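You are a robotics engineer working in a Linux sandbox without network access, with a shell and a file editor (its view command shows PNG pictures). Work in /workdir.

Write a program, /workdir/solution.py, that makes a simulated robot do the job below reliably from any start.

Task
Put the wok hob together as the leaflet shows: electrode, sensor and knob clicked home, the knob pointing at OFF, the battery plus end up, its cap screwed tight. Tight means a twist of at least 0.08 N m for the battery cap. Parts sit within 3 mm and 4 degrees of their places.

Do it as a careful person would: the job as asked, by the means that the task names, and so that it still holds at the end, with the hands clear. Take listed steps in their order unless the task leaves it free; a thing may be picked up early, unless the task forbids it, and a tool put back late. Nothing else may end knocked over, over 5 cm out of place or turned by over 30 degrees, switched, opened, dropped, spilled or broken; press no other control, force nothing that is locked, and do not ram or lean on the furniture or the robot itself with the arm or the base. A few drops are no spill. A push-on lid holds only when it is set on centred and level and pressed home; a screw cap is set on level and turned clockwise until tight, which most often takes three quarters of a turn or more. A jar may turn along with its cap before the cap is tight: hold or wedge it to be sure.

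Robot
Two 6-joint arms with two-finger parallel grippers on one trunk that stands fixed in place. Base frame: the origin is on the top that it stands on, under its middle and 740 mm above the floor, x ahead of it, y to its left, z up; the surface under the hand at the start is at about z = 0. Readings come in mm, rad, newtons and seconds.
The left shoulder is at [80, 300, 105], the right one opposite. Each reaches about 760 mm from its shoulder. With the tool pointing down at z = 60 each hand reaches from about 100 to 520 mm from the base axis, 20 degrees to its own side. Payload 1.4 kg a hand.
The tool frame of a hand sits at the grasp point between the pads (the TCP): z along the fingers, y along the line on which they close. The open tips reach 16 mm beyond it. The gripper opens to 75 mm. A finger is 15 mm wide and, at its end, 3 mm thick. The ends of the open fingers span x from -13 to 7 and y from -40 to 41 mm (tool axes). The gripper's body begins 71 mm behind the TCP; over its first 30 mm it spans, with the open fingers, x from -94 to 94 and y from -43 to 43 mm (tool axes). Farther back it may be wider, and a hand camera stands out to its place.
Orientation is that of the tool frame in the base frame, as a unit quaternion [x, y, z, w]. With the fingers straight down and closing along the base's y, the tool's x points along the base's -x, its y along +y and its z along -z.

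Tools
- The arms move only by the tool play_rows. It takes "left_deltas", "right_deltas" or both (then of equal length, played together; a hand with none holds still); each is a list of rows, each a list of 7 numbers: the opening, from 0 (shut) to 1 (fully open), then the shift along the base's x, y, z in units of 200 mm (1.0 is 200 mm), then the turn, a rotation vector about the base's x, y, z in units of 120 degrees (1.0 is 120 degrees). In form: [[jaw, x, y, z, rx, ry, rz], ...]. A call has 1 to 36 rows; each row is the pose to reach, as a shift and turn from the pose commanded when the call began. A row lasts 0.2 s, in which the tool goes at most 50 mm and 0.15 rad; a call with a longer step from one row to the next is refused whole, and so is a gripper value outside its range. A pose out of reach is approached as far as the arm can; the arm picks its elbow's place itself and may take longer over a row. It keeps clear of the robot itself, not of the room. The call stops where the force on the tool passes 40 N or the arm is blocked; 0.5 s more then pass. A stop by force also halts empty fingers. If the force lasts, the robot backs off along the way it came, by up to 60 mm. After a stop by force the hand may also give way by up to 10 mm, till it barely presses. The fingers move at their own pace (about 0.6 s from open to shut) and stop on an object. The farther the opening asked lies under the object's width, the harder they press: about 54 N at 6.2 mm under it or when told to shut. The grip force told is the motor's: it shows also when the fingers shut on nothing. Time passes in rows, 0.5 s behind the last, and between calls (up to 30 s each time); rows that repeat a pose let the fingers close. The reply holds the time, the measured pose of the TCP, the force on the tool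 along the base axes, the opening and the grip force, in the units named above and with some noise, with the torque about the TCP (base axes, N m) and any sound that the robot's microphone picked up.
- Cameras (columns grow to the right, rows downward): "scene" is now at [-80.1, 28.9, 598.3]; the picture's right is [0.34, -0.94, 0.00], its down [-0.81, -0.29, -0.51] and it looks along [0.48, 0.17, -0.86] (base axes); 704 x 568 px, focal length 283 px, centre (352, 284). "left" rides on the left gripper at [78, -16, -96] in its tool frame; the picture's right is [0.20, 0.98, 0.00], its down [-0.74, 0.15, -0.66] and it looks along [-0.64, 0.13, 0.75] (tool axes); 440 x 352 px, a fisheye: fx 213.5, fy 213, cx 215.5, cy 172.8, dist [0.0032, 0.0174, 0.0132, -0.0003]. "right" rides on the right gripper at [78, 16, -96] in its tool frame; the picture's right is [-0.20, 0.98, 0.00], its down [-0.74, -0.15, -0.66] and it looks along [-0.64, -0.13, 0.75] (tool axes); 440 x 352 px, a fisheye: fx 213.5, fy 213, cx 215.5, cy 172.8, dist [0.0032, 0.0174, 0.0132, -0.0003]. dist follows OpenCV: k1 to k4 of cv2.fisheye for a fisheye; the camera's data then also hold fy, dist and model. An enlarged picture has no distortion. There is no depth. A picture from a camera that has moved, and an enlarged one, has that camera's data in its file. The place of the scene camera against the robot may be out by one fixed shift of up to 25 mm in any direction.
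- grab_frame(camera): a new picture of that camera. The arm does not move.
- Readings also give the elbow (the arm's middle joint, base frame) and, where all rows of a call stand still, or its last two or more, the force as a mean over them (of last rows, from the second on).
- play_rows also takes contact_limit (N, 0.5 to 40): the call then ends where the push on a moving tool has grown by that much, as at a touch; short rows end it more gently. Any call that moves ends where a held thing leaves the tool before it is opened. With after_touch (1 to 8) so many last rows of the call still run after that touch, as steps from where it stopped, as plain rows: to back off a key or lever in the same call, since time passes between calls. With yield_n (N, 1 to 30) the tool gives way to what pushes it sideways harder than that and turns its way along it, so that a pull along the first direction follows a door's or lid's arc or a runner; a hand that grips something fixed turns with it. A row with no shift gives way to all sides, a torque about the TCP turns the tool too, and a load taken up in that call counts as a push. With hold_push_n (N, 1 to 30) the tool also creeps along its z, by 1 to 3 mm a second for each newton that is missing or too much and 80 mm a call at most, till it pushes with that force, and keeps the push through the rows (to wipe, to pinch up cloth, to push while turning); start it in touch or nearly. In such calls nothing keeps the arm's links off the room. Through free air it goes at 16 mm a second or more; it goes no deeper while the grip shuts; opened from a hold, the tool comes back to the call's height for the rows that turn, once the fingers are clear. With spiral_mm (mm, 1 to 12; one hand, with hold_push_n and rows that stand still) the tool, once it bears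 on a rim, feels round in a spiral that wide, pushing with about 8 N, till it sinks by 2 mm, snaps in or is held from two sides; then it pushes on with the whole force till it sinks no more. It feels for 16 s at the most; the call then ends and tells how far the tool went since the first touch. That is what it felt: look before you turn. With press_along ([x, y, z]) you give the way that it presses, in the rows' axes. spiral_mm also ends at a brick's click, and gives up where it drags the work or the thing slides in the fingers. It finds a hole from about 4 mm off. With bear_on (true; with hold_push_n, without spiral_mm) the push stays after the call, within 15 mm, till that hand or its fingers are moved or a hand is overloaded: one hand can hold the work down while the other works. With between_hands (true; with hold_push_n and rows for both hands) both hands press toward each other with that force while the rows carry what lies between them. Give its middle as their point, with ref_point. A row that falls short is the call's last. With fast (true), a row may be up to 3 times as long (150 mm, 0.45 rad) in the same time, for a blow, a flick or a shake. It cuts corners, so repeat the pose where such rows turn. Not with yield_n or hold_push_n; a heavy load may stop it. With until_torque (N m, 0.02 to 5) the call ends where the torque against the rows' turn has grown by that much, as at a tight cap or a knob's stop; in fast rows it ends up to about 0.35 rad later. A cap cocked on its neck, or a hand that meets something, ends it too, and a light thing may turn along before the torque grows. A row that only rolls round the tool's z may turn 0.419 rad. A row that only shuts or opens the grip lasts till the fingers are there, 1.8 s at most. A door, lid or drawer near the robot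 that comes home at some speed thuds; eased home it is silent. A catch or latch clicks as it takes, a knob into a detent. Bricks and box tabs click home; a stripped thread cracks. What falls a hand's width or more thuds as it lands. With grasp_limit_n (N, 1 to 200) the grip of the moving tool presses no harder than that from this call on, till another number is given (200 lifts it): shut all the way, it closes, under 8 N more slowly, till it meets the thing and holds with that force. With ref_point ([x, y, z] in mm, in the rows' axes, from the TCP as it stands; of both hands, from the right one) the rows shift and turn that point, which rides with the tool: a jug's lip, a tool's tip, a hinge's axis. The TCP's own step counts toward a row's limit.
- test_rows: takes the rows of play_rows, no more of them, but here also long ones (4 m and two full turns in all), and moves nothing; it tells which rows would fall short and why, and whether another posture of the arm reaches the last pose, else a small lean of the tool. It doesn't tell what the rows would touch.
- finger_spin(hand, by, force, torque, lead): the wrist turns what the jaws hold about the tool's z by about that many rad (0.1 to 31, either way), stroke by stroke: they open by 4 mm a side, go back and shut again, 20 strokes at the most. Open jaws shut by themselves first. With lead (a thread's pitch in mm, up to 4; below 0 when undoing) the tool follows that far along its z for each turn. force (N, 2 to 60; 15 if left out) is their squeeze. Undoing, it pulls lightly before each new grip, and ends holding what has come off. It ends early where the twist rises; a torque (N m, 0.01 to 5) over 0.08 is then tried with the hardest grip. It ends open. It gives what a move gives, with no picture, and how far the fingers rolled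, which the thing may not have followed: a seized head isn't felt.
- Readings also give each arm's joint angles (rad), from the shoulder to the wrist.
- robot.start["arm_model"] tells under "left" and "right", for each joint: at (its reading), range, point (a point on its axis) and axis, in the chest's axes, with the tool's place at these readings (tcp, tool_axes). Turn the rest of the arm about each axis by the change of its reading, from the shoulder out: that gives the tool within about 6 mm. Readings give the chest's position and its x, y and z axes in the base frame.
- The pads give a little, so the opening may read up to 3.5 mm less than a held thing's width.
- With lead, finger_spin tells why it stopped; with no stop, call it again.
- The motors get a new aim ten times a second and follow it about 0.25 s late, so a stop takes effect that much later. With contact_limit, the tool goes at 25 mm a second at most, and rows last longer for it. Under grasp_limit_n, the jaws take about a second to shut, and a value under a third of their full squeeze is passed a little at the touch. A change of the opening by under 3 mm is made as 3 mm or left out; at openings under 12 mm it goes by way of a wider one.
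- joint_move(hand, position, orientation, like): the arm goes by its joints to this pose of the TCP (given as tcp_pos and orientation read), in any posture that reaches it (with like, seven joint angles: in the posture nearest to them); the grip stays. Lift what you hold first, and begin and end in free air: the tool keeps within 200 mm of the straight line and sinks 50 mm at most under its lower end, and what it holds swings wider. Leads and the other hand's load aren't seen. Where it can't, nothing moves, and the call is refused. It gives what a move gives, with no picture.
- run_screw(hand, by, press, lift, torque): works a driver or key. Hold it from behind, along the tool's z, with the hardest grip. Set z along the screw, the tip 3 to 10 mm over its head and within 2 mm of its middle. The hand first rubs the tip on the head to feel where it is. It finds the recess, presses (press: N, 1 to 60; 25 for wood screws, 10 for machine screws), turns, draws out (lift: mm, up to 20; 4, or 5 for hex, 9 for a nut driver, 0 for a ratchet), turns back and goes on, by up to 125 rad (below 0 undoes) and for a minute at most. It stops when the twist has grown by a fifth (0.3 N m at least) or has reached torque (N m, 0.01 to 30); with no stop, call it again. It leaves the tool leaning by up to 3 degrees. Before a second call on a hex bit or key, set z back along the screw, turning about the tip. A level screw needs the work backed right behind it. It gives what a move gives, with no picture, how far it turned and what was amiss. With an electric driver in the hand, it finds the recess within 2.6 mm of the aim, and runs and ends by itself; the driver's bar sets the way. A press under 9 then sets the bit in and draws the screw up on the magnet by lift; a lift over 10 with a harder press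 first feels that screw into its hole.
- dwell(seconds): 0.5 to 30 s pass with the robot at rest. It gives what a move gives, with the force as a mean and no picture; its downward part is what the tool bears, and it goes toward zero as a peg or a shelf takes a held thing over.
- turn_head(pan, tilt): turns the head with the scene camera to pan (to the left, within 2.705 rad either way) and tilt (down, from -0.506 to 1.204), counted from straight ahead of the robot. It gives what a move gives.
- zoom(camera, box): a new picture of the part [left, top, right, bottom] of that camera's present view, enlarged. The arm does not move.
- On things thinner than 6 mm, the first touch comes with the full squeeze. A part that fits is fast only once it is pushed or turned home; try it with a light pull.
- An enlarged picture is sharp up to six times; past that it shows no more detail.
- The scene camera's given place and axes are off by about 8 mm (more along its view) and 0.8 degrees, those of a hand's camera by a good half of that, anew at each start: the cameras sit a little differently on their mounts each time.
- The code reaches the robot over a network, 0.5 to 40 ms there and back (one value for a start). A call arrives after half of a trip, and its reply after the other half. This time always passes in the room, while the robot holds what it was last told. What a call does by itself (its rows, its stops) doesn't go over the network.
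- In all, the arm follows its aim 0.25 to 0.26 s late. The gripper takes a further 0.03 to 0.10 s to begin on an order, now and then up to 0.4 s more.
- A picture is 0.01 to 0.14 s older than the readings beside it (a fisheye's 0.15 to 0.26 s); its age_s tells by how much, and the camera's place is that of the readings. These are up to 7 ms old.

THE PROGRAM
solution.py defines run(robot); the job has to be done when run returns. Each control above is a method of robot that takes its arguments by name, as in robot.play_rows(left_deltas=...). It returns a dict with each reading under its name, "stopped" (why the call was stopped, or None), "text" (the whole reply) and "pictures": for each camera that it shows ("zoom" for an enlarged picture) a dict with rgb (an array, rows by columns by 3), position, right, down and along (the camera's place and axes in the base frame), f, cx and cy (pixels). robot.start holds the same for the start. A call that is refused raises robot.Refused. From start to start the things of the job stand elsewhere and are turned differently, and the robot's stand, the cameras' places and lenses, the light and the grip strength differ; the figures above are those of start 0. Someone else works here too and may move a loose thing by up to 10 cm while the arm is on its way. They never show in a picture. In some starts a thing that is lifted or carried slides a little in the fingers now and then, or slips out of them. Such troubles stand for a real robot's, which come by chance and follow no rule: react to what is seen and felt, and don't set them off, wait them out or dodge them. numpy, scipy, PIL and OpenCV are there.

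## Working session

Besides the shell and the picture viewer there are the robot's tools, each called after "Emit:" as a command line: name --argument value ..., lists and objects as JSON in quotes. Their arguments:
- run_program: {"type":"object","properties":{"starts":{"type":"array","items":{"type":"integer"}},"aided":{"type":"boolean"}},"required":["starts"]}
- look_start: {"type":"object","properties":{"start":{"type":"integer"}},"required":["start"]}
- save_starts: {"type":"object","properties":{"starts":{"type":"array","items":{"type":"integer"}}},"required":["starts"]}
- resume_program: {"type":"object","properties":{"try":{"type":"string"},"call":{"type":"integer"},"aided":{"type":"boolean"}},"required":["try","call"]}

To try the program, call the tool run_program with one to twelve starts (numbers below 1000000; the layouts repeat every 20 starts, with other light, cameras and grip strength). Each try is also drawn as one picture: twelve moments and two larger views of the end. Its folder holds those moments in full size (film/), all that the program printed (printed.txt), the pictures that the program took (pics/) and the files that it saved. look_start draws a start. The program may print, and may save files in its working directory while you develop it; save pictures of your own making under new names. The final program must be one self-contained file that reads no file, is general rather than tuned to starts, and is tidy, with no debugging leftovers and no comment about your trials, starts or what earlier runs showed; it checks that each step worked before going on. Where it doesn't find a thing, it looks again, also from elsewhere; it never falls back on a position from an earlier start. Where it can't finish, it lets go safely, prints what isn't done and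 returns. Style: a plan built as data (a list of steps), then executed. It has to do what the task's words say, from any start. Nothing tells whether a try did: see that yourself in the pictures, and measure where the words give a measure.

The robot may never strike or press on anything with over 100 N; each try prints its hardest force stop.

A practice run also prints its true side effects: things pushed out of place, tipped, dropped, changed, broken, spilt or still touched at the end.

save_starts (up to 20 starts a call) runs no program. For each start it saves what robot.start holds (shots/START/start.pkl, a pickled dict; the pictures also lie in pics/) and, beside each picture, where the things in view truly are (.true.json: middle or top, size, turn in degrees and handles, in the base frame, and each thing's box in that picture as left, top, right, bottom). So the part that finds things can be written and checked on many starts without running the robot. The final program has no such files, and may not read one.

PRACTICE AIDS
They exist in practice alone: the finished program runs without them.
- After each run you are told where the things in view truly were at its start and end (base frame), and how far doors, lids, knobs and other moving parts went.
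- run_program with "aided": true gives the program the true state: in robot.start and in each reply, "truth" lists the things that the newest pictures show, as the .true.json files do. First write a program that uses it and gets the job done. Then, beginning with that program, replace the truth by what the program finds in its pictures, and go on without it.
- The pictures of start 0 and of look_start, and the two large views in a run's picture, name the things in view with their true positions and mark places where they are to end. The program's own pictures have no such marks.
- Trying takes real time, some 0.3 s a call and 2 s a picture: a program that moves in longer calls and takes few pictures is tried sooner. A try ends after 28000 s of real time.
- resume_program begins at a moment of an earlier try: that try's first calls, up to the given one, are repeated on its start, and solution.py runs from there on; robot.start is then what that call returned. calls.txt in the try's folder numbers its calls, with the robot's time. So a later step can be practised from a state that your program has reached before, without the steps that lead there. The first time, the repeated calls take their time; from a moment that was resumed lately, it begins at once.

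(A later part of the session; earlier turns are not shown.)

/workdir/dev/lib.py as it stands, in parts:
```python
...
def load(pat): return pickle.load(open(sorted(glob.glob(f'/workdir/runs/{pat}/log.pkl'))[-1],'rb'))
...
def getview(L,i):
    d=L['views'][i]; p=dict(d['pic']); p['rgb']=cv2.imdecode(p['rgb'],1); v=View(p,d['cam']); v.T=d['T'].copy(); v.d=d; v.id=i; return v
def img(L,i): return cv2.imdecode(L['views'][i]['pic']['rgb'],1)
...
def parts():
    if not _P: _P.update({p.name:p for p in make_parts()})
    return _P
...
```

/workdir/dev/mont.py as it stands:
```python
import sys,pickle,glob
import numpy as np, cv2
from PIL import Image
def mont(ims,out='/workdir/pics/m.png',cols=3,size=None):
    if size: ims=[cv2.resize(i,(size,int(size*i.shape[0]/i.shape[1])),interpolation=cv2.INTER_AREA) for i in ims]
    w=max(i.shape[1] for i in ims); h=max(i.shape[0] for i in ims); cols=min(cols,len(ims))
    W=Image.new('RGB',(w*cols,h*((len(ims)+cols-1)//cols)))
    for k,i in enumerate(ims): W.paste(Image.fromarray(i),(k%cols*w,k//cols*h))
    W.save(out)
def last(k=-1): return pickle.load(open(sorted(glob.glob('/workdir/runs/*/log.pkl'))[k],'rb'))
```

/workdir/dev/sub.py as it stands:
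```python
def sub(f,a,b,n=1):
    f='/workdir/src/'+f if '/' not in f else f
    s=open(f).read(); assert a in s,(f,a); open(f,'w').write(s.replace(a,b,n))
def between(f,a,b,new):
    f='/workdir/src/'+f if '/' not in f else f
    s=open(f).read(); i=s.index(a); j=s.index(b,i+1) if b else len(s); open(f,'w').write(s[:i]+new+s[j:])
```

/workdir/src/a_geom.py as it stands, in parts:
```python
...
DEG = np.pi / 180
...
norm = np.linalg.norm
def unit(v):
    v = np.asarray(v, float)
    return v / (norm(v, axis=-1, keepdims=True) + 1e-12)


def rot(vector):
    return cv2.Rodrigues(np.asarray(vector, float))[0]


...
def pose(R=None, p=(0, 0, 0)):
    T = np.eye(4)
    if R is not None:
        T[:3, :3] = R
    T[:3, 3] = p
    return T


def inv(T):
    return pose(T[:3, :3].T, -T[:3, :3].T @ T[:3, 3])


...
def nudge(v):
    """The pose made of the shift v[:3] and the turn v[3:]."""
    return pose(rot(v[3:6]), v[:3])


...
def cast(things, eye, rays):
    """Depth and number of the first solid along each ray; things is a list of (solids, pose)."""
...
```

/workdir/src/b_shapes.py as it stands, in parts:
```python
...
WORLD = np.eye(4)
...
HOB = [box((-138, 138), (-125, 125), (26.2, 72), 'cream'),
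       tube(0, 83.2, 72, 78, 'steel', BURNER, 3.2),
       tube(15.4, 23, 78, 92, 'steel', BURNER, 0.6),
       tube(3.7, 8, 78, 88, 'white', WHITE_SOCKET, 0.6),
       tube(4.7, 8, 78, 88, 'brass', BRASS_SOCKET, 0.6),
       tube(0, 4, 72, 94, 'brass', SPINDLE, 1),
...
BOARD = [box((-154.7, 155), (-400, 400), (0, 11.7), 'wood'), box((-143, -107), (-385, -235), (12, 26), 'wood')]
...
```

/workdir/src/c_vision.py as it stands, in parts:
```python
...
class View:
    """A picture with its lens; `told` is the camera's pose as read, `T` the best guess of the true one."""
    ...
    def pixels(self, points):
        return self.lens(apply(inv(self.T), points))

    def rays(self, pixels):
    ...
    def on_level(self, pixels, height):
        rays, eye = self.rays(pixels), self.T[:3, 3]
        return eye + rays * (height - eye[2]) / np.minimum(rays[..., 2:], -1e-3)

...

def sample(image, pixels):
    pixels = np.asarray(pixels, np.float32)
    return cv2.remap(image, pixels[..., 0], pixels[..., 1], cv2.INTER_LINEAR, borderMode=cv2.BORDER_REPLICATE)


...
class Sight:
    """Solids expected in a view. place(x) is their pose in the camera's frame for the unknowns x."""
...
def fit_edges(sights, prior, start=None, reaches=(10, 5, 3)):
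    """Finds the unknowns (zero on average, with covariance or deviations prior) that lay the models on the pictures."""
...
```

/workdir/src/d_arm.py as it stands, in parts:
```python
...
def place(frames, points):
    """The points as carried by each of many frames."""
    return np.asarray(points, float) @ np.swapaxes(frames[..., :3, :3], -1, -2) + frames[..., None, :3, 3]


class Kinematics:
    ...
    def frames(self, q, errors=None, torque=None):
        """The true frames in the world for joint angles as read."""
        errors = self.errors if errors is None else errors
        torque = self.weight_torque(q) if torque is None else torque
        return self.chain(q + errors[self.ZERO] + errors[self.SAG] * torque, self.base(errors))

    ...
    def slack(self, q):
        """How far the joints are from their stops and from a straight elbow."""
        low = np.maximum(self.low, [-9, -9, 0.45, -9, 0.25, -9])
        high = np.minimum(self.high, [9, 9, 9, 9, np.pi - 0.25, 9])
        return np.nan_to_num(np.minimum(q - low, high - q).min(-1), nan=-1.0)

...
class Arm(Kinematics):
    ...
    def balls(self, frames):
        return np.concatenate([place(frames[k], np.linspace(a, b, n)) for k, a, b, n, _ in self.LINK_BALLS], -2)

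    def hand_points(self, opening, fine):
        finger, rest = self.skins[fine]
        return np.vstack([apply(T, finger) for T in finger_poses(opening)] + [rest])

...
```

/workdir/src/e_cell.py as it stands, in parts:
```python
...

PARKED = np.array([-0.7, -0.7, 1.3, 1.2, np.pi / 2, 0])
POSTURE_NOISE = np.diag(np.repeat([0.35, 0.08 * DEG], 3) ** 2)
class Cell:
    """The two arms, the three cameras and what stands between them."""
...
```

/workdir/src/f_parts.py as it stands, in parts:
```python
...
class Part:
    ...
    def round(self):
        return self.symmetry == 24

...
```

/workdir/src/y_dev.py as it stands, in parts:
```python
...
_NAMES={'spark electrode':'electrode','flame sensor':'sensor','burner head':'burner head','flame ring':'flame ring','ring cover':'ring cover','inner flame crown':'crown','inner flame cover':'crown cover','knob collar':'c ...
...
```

View /workdir/pics/m.png

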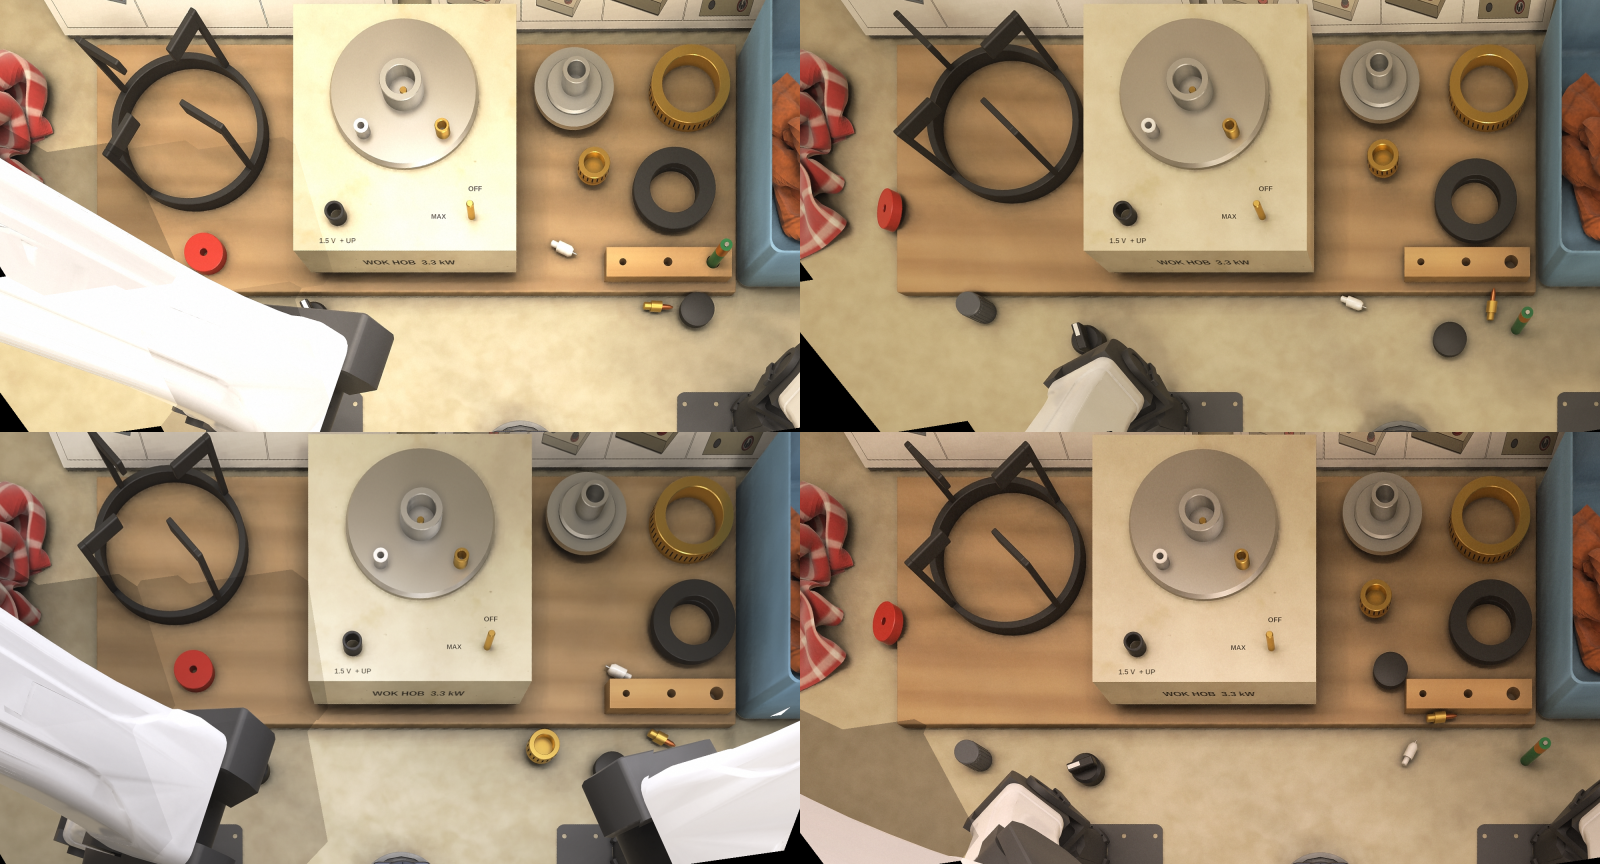

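```bash
cd /workdir/dev; cat > t10.py <<'E'
from lib import *
for k in (2,4,5,6,7,10,11,12,15,17):
    L=load(f'011_start{k}'); r=L['calls'][2]['r']; print(k,r['left_joint angles'],r['right_joint angles'],L['views'][0]['pic']['position'],L['start']['left_tcp_pos'],L['start']['chest position'],[c['r']['text'][:0] for c in L['calls'][:2]], [n for n in L['notes'] if '>' in n])
E
python3 t10.py
```

```text
2 [-0.693, -0.693, 0.0, 1.3, 1.204, 1.58, 0.003] [-0.613, -0.703, 0.0, 1.304, 1.201, 1.658, 0.014] [-72.2  13.4 601.8] [396.7, 296.4, 112.4] [0.1, 0.1, 105.1] ['', ''] []
4 [-0.595, -0.695, 0.0, 1.295, 1.213, 1.681, 0.021] [-0.658, -0.698, 0.0, 1.3, 1.206, 1.613, 0.01] [-72.1  13.3 602. ] [397.0, 296.6, 116.5] [-0.0, -0.1, 105.2] ['', ''] []
5 [-0.621, -0.693, 0.0, 1.299, 1.206, 1.656, 0.009] [-0.592, -0.695, 0.0, 1.295, 1.21, 1.674, 0.021] [-72.   13.3 602.1] [398.3, 296.4, 123.6] [-0.2, 0.0, 105.0] ['', ''] []
6 [-0.476, -0.698, 0.0, 1.302, 1.21, 1.787, 0.047] [-0.855, -0.695, 0.0, 1.295, 1.211, 1.424, -0.031] [-72.3  13.5 601.7] [396.2, 296.5, 116.3] [0.1, 0.0, 104.9] ['', ''] []
7 [-0.714, -0.695, 0.0, 1.3, 1.201, 1.557, 0.0] [-0.649, -0.696, 0.0, 1.302, 1.204, 1.614, 0.005] [-72.2  13.3 601.8] [397.0, 296.5, 117.1] [0.1, -0.0, 105.0] ['', ''] []
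10 [-0.641, -0.698, 0.0, 1.295, 1.206, 1.63, 0.009] [-0.651, -0.696, 0.0, 1.3, 1.204, 1.634, 0.016] [-72.2  13.4 601.9] [396.9, 297.0, 117.1] [0.0, -0.2, 105.1] ['', ''] []
11 [-0.675, -0.686, 0.0, 1.285, 1.215, 1.593, 0.005] [-0.621, -0.703, 0.0, 1.304, 1.21, 1.66, 0.017] [-72.2  13.3 602. ] [398.2, 296.3, 118.4] [0.1, -0.2, 104.9] ['', ''] []
12 [-0.686, -0.696, 0.0, 1.302, 1.203, 1.583, 0.002] [-0.67, -0.698, 0.0, 1.293, 1.208, 1.595, 0.002] [-72.2  13.3 601.9] [397.1, 296.8, 111.7] [0.1, 0.1, 104.9] ['', ''] []
15 [-0.707, -0.696, 0.0, 1.302, 1.206, 1.573, 0.0] [-0.67, -0.693, 0.0, 1.295, 1.211, 1.614, 0.01] [-72.3  13.2 601.8] [393.5, 296.3, 126.1] [-0.1, -0.1, 105.0] ['', ''] []
17 [-0.705, -0.698, 0.0, 1.307, 1.197, 1.569, 0.002] [-0.726, -0.698, 0.0, 1.3, 1.204, 1.543, -0.01] [-72.2  13.5 602. ] [396.0, 296.8, 116.9] [-0.2, 0.0, 105.1] ['', ''] []
```

```bash
cd /workdir/dev; cat > t10.py <<'E'
from lib import *
ims=[]
for k in (5,15,11):
    L=load(f'011_start{k}'); ims.append(img(L,-1))
    print(k,[(c['r'].get('left_elbow'),c['r'].get('left_tcp_pos')) for c in L['calls'] if 'left_elbow' in c['r']])
mont(ims,cols=3)
E
python3 t10.py
```

```text
5 [([-58.0, 209.0, 308.1], [184.5, 406.5, 444.9]), ([-62.1, 215.0, 307.9], [184.3, 407.5, 444.4]), ([-61.1, 213.1, 307.8], [185.0, 406.3, 444.1])]
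15 [([-50.9, 200.0, 308.0], [183.7, 407.9, 443.5]), ([-53.9, 203.2, 307.9], [183.9, 407.0, 442.8]), ([-53.9, 203.2, 307.9], [184.2, 406.6, 442.8])]
11 [([-55.9, 210.0, 309.0], [187.2, 404.1, 445.2]), ([-54.9, 208.0, 308.9], [185.8, 405.6, 445.1]), ([-54.9, 208.0, 308.9], [185.8, 405.6, 445.1])]
```

View /workdir/pics/m.png

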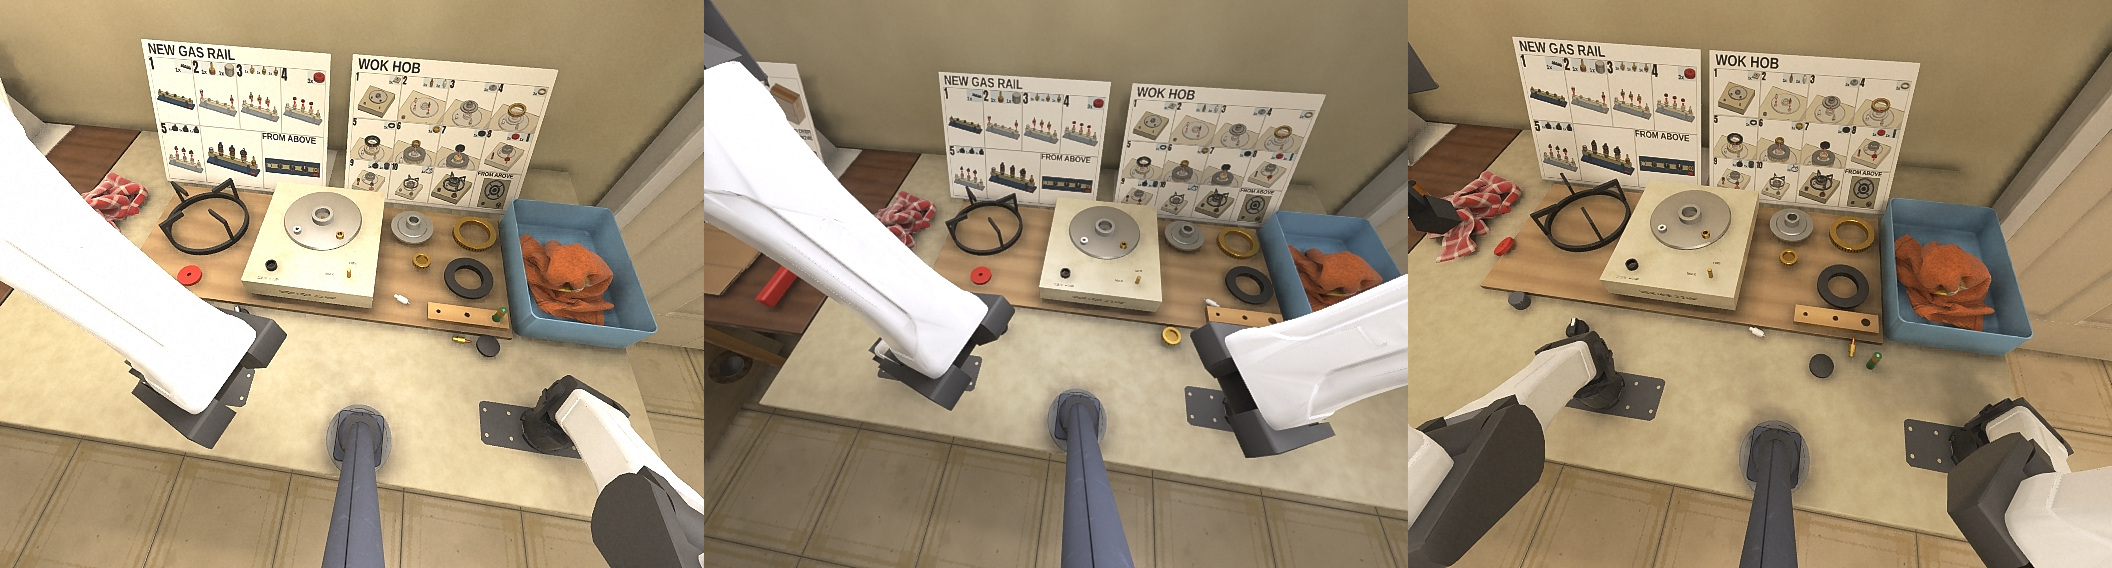

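```bash
cd /workdir/dev; cat > t10.py <<'E'
from lib import *
L=load('009_start3')
class F: pass
r=F(); r.start=L['start']; c=Cell(r)
eye=np.array(L['views'][3]['pic']['position'])
for h,a in c.arms.items():
    a.errors*=0
    P=np.array([(x,y,12) for x in range(130,540,15) for y in (range(0,690,15) if h=='left' else range(-470,0,15))],float); R=unit(P-eye)
    Q=np.array([(y,l,e,w,np.pi/2,0) for y in (-1.5,-1.2,-.9,-.6,-.3,0) for l in (-.25,-.4,-.5,-.6) for e in (1.2,1.45,1.7,1.9) for w in (.4,.7,1)])
    out=[]
    for q in Q:
        fr=a.frames(q[None]); B=np.vstack([a.balls(fr)[0],place(fr[6],a.hand_points(75,False))[0]]); rad=np.r_[a.radii,[12]*(len(B)-len(a.radii))]
        wr=norm((fr[4][0,:3,3]-a.foot)[:2])
        to=B-eye; d=np.sqrt(np.abs((to*to).sum(1)-(R@to.T)**2))
        if wr>115: out.append((int((d<rad).any(1).sum()),q[:4].tolist(),fr[6][0,:3,3].round().tolist(),int(wr)))
    print(h,len(P))
    for y in (-1.5,-1.2,-.9,-.6,-.3,0):
        print('  ',sorted([o for o in out if o[1][0]==y])[:2])
E
python3 t10.py
```

```text
left 1288
   [(250, [-1.5, -0.25, 1.2, 0.4], [86.0, 662.0, 562.0], 191), (250, [-1.5, -0.25, 1.2, 0.7], [85.0, 654.0, 489.0], 193)]
   [(214, [-1.2, -0.4, 1.9, 0.4], [194.0, 645.0, 306.0], 227), (214, [-1.2, -0.4, 1.9, 0.7], [178.0, 604.0, 248.0], 217)]
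   [(117, [-0.9, -0.6, 1.7, 0.4], [250.0, 539.0, 461.0], 136), (117, [-0.9, -0.6, 1.7, 0.7], [238.0, 524.0, 390.0], 134)]
   [(38, [-0.6, -0.6, 1.7, 0.4], [312.0, 472.0, 461.0], 136), (38, [-0.6, -0.6, 1.7, 0.7], [296.0, 462.0, 390.0], 134)]
   [(16, [-0.3, -0.6, 1.7, 0.4], [351.0, 390.0, 461.0], 136), (16, [-0.3, -0.5, 1.45, 0.4], [349.0, 389.0, 538.0], 130)]
   [(15, [0.0, -0.6, 1.7, 0.4], [365.0, 300.0, 461.0], 136), (15, [0.0, -0.5, 1.45, 0.4], [362.0, 300.0, 538.0], 130)]
right 896
   [(30, [-1.5, -0.25, 1.2, 0.4], [86.0, -662.0, 562.0], 191), (30, [-1.5, -0.25, 1.2, 0.7], [85.0, -654.0, 489.0], 193)]
   [(29, [-1.2, -0.25, 1.2, 0.4], [192.0, -639.0, 562.0], 191), (29, [-1.2, -0.25, 1.2, 0.7], [189.0, -631.0, 489.0], 193)]
   [(19, [-0.9, -0.6, 1.7, 0.4], [250.0, -539.0, 461.0], 136), (19, [-0.9, -0.6, 1.7, 0.7], [238.0, -524.0, 390.0], 134)]
   [(13, [-0.6, -0.6, 1.7, 0.4], [312.0, -472.0, 461.0], 136), (13, [-0.6, -0.6, 1.7, 0.7], [296.0, -462.0, 390.0], 134)]
   [(16, [-0.3, -0.6, 1.7, 0.4], [351.0, -390.0, 461.0], 136), (16, [-0.3, -0.6, 1.7, 0.7], [333.0, -385.0, 390.0], 134)]
   [(16, [0.0, -0.6, 1.7, 0.4], [365.0, -300.0, 461.0], 136), (16, [0.0, -0.6, 1.7, 0.7], [346.0, -300.0, 390.0], 134)]
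```

```bash
cd /workdir/dev; cat > p1.py <<'E'
from sub import *
sub('e_cell.py','[-0.7, -0.7, 1.3, 1.2, np.pi / 2, 0]','[-0.25, -0.6, 1.75, 0.6, np.pi / 2, 0]')
sub('d_arm.py','''        """How far the joints are from their stops and from a straight elbow."""
''','''        """How far the arm is from its joints' stops, from a straight elbow and from having its wrist over its foot."""
''')
sub('d_arm.py','''        return np.nan_to_num(np.minimum(q - low, high - q).min(-1), nan=-1.0)''','''        pitch = np.cumsum(q[..., 1:4], -1)
        out = np.sin(pitch) @ [self.UPPER, self.FORE[2], self.WRIST] + np.cos(pitch[..., 1]) * self.FORE[0]
        return np.nan_to_num(np.minimum(np.minimum(q - low, high - q).min(-1), (out - 55) / 150), nan=-1.0)''')
sub('c_vision.py','''def sample(image''','''def stitch(views, low, high, scale=2.0):
    """One view straight down, at scale pixels a mm from corner low to corner high, made of views from one place."""
    eye = views[0].T[:3, 3]
    width, height = (np.subtract(high, low)[::-1] * scale).astype(int)
    cx, cy = (high - eye[:2])[::-1] * scale
    picture = dict(rgb=np.zeros((height, width, 3), np.float32), f=scale * eye[2], cx=cx, cy=cy,
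                   right=-Y, down=-X, along=-Z, position=eye)
    blank, best = View(picture, None), np.zeros((height, width), np.float32)
    for view in views:
        marks = np.float32([(3, 3), (5, 3), (5, 5), (3, 5)] * view.size / 8)
        warp = cv2.getPerspectiveTransform(marks, np.float32(blank.pixels(eye + 100 * view.rays(marks))))
        inland = np.float32(np.minimum.outer(*(np.bartlett(n) for n in view.size[::-1])))
        inland, rgb = (cv2.warpPerspective(image, warp, (width, height)) for image in (inland, view.rgb))
        better = inland > best
        picture['rgb'][better], best[better] = rgb[better], inland[better]
    return View(picture, views[0].camera)


def sample(image''')
E
python3 p1.py; cat > t10.py <<'E'
from lib import *
P=parts(); out={}
for k in (2,4,5,6,7,10,11,12,15,17):
    L=load(f'011_start{k}'); v=stitch([getview(L,i) for i,d in enumerate(L['views']) if d['tag']=='tile'],np.array((-330,-480)),np.array((210,520)))
    tr=L['truth']; W=np.array([372,tr['flame ring']['centre'][1]+338,0.]); th=[(HOB+BOARD,WORLD)]; res={}; C=inv(v.T)
    for n,m in _NAMES.items() if 0 else __import__('lib')._NAMES.items():
        if n not in tr: continue
        t=tr[n]; p=P[m]; best=None
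        for yaw in range(0,360,45) if t['tilt']>3 else (90,):
          for sp in ((t['yaw']+90-yaw-t['yaw'],) if m=='knob' else (0,)):
            A=pose(p=np.array(t['centre'])-W); B=pose(rot(Z*(t['yaw']+yaw)*DEG)@rot(Y*t['tilt']*DEG)@rot(Z*sp*DEG))@pose(p=-p.middle)
            f=fit_edges([Sight(v,p.solids,lambda x:C@A@nudge(x)@B,lambda x:[(HOB+BOARD,C)])],np.r_[1,1,.4,np.array([20]*3 if t['tilt']>3 else [.3,.3,5])*DEG],reaches=(8,5,3))
            if best is None or f.share>best[0]: best=(f.share,A@nudge(f.x)@B)
        res[m]=best
    print(k,' '.join(f'{n[:5]}{s:.2f}' for n,(s,T) in res.items()))
    th+=[(P[n].solids,T) for n,(s,T) in res.items() if s>.7]; names=['hob']*len(HOB)+['board','holder']+[n for n,(s,T) in res.items() if s>.7 for _ in P[n].solids]
    px=np.stack(np.meshgrid(np.arange(0,v.size[0],2),np.arange(0,v.size[1],2)),-1); d,w=cast(th,v.T[:3,3],v.rays(px.reshape(-1,2))); w=w.reshape(px.shape[:2]); rgb=v.smooth[::2,::2]
    sol=[s for S,T in th for s in S]; cols={}
    for i,s in enumerate(sol):
        m=cv2.erode((w==i).astype(np.uint8),np.ones((2,2)))>0
        if m.sum()>5: cols.setdefault((names[i],s.paint),[]).append(rgb[m])
    g=v.on_level(px,0); cols['table','table']=[rgb[(w<0)&(g[...,0]<-160)&(g[...,0]>-250)&(g[...,1]<-10)&(g[...,1]>-200)]]
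    out[k]=dict(res=res,cols={a:np.vstack(b) for a,b in cols.items()})
pickle.dump(out,open('cols.pkl','wb'))
for ref in (('hob','cream'),('board','wood'),('hob','steel')):
  print(ref)
  for key in sorted({a for o in out.values() for a in o['cols']},key=lambda a:a[::-1]):
    F=[]
    for o in out.values():
        if key in o['cols']:
            g=np.log((o['cols'][key]+8)/(np.median(o['cols'][ref],0)+8)); F.append(np.percentile(np.stack([g[:,1],g[:,0]-g[:,1],g[:,2]-g[:,1]],1),(15,50,85),axis=0))
    F=np.array(F)
    if ref[0]=='board' or key[0] in('table','board','sensor','electrode'): print('  ',key,'med',F[:,1].mean(0),'sd',F[:,1].std(0),'lo',F[:,0].min(0),'hi',F[:,2].max(0))
E
python3 t10.py
```

```text
2 elect0.88 senso0.78 burne0.86 flame0.92 ring 0.98 crown0.91 crown1.00 colla1.00 batte0.85 knob0.78 batte0.96 wok s0.84
4 elect0.89 senso0.83 burne0.83 flame0.90 ring 1.00 crown0.95 crown0.98 colla1.00 batte0.84 knob0.83 batte0.98 wok s0.87
5 elect0.59 senso0.98 burne0.84 flame0.98 ring 0.94 crown0.95 crown0.96 colla0.93 batte0.93 knob0.28 batte0.00 wok s0.91
6 elect0.56 senso0.91 burne0.85 flame0.95 ring 1.00 crown0.98 crown0.98 colla0.96 batte0.89 knob0.84 batte0.87 wok s0.89
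7 elect0.80 senso1.00 burne0.77 flame0.92 ring 0.96 crown0.88 crown0.89 colla0.96 batte0.86 knob0.89 batte0.98 wok s0.85
10 elect0.79 senso1.00 burne0.78 flame0.93 ring 0.95 crown0.89 crown0.62 colla0.98 batte0.85 knob0.69 batte1.00 wok s0.86
11 elect0.92 senso0.55 burne0.79 flame0.93 ring 1.00 crown0.98 crown1.00 colla0.98 batte0.91 knob0.68 batte1.00 wok s0.90
12 elect0.88 senso0.94 burne0.79 flame0.91 ring 1.00 crown0.95 crown1.00 colla0.83 batte0.82 knob0.68 batte1.00 wok s0.75
15 elect0.91 senso0.95 burne0.79 flame0.92 ring 0.93 crown0.92 crown0.47 colla0.98 batte0.06 knob0.16 batte0.04 wok s0.88
17 elect0.85 senso1.00 burne0.82 flame0.94 ring 0.94 crown0.98 crown1.00 colla1.00 batte0.84 knob0.88 batte0.93 wok s0.86
('hob', 'cream')
   ('sensor', 'brass') med [-0.64  0.2  -0.52] sd [0.08 0.05 0.04] lo [-0.88  0.01 -0.7 ] hi [ 0.12  0.34 -0.26]
   ('sensor', 'copper') med [-0.95  0.45 -0.34] sd [0.16 0.04 0.05] lo [-1.33  0.33 -0.59] hi [-0.22  0.57 -0.2 ]
   ('electrode', 'steel') med [-0.41  0.01  0.06] sd [0.17 0.02 0.03] lo [-0.9  -0.04 -0.07] hi [0.07 0.11 0.14]
   ('table', 'table') med [-0.11  0.02 -0.01] sd [0.04 0.02 0.02] lo [-0.32 -0.01 -0.06] hi [-0.04  0.09  0.03]
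   ('electrode', 'white') med [ 0.06 -0.03  0.12] sd [0.08 0.01 0.02] lo [-0.89 -0.05  0.03] hi [0.29 0.06 0.17]
   ('board', 'wood') med [-0.51  0.15 -0.14] sd [0.03 0.03 0.02] lo [-0.87  0.1  -0.19] hi [-0.25  0.23 -0.07]
('board', 'wood')
   ('battery cap', 'black') med [-0.26 -0.19  0.29] sd [0.1  0.01 0.01] lo [-1.16 -0.22  0.2 ] hi [-0.04 -0.14  0.32]
   ('crown cover', 'black') med [-0.61 -0.17  0.26] sd [0.08 0.01 0.  ] lo [-0.87 -0.19  0.21] hi [-0.38 -0.13  0.28]
   ('hob', 'black') med [-0.75 -0.15  0.2 ] sd [0.05 0.01 0.01] lo [-1.36 -0.19  0.15] hi [-0.28 -0.11  0.28]
   ('knob', 'black') med [-0.72 -0.17  0.27] sd [0.08 0.01 0.01] lo [-1.11 -0.2   0.15] hi [-0.27 -0.12  0.31]
   ('ring cover', 'black') med [-0.79 -0.16  0.23] sd [0.05 0.01 0.01] lo [-1.21 -0.19  0.19] hi [-0.64 -0.11  0.26]
   ('wok stand', 'black') med [-0.97 -0.12  0.2 ] sd [0.05 0.01 0.01] lo [-1.25 -0.17  0.13] hi [-0.57 -0.07  0.25]
   ('crown', 'brass') med [-0.07  0.06 -0.41] sd [0.24 0.03 0.03] lo [-0.57 -0.03 -0.57] hi [ 0.5   0.17 -0.31]
   ('flame ring', 'brass') med [-0.25  0.05 -0.4 ] sd [0.06 0.01 0.01] lo [-0.67 -0.01 -0.54] hi [-0.05  0.16 -0.29]
   ('hob', 'brass') med [ 0.    0.04 -0.37] sd [0.04 0.01 0.01] lo [-0.53 -0.06 -0.45] hi [ 0.34  0.09 -0.23]
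   ('sensor', 'brass') med [-0.13  0.05 -0.38] sd [0.09 0.05 0.04] lo [-0.38 -0.15 -0.59] hi [ 0.62  0.2  -0.09]
   ('battery', 'copper') med [-0.42  0.25 -0.43] sd [0.07 0.05 0.07] lo [-0.68  0.04 -0.63] hi [-0.21  0.37 -0.18]
   ('sensor', 'copper') med [-0.44  0.3  -0.2 ] sd [0.15 0.04 0.06] lo [-0.87  0.16 -0.48] hi [ 0.28  0.43 -0.05]
   ('hob', 'cream') med [ 0.51 -0.16  0.14] sd [0.03 0.03 0.02] lo [ 0.2  -0.22  0.07] hi [ 0.63 -0.1   0.25]
   ('battery', 'green') med [-0.41 -0.58 -0.17] sd [0.08 0.04 0.04] lo [-0.67 -0.9  -0.24] hi [ 0.05 -0.42 -0.07]
   ('collar', 'red') med [-0.54  0.8   0.14] sd [0.06 0.05 0.02] lo [-0.97  0.66  0.08] hi [-0.42  0.91  0.18]
   ('battery', 'steel') med [ 0.13 -0.16  0.19] sd [0.16 0.01 0.01] lo [-0.17 -0.38  0.05] hi [ 0.39 -0.14  0.22]
   ('burner head', 'steel') med [ 0.03 -0.15  0.19] sd [0.05 0.01 0.01] lo [-0.3  -0.17  0.16] hi [ 0.17 -0.13  0.22]
   ('electrode', 'steel') med [ 0.09 -0.15  0.2 ] sd [0.19 0.01 0.02] lo [-0.42 -0.19  0.08] hi [ 0.56 -0.07  0.26]
   ('hob', 'steel') med [ 0.19 -0.13  0.17] sd [0.05 0.01 0.01] lo [ 0.06 -0.18  0.13] hi [ 0.48 -0.12  0.24]
   ('table', 'table') med [ 0.39 -0.14  0.13] sd [0.06 0.01 0.01] lo [ 0.17 -0.17  0.1 ] hi [ 0.5  -0.11  0.18]
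   ('electrode', 'white') med [ 0.56 -0.17  0.26] sd [0.09 0.02 0.01] lo [-0.41 -0.21  0.18] hi [ 0.78 -0.11  0.3 ]
   ('hob', 'white') med [ 0.14 -0.17  0.25] sd [0.05 0.01 0.01] lo [-0.23 -0.23  0.2 ] hi [ 0.73 -0.14  0.34]
   ('knob', 'white') med [ 0.63 -0.2   0.29] sd [0.1  0.01 0.01] lo [ 0.22 -0.23  0.27] hi [ 0.78 -0.19  0.3 ]
   ('board', 'wood') med [ 0.   -0.01  0.  ] sd [0.   0.01 0.  ] lo [-0.33 -0.05 -0.03] hi [0.23 0.02 0.04]
   ('holder', 'wood') med [ 0.16  0.04 -0.1 ] sd [0.05 0.01 0.01] lo [-0.51 -0.02 -0.14] hi [ 0.32  0.07 -0.06]
('hob', 'steel')
   ('sensor', 'brass') med [-0.32  0.18 -0.55] sd [0.09 0.05 0.04] lo [-0.59 -0.02 -0.74] hi [ 0.44  0.33 -0.25]
   ('sensor', 'copper') med [-0.63  0.43 -0.37] sd [0.17 0.03 0.05] lo [-1.05  0.3  -0.64] hi [ 0.1   0.56 -0.24]
   ('electrode', 'steel') med [-0.09 -0.01  0.04] sd [0.2  0.01 0.02] lo [-0.61 -0.06 -0.1 ] hi [0.39 0.07 0.1 ]
   ('table', 'table') med [ 0.2  -0.01 -0.04] sd [0.07 0.01 0.02] lo [ 0.   -0.03 -0.07] hi [0.36 0.01 0.02]
   ('electrode', 'white') med [ 0.39 -0.04  0.09] sd [0.1  0.01 0.01] lo [-0.6  -0.08  0.  ] hi [0.62 0.02 0.13]
   ('board', 'wood') med [-0.19  0.13 -0.16] sd [0.05 0.   0.01] lo [-0.6   0.09 -0.2 ] hi [ 0.03  0.15 -0.13]
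```

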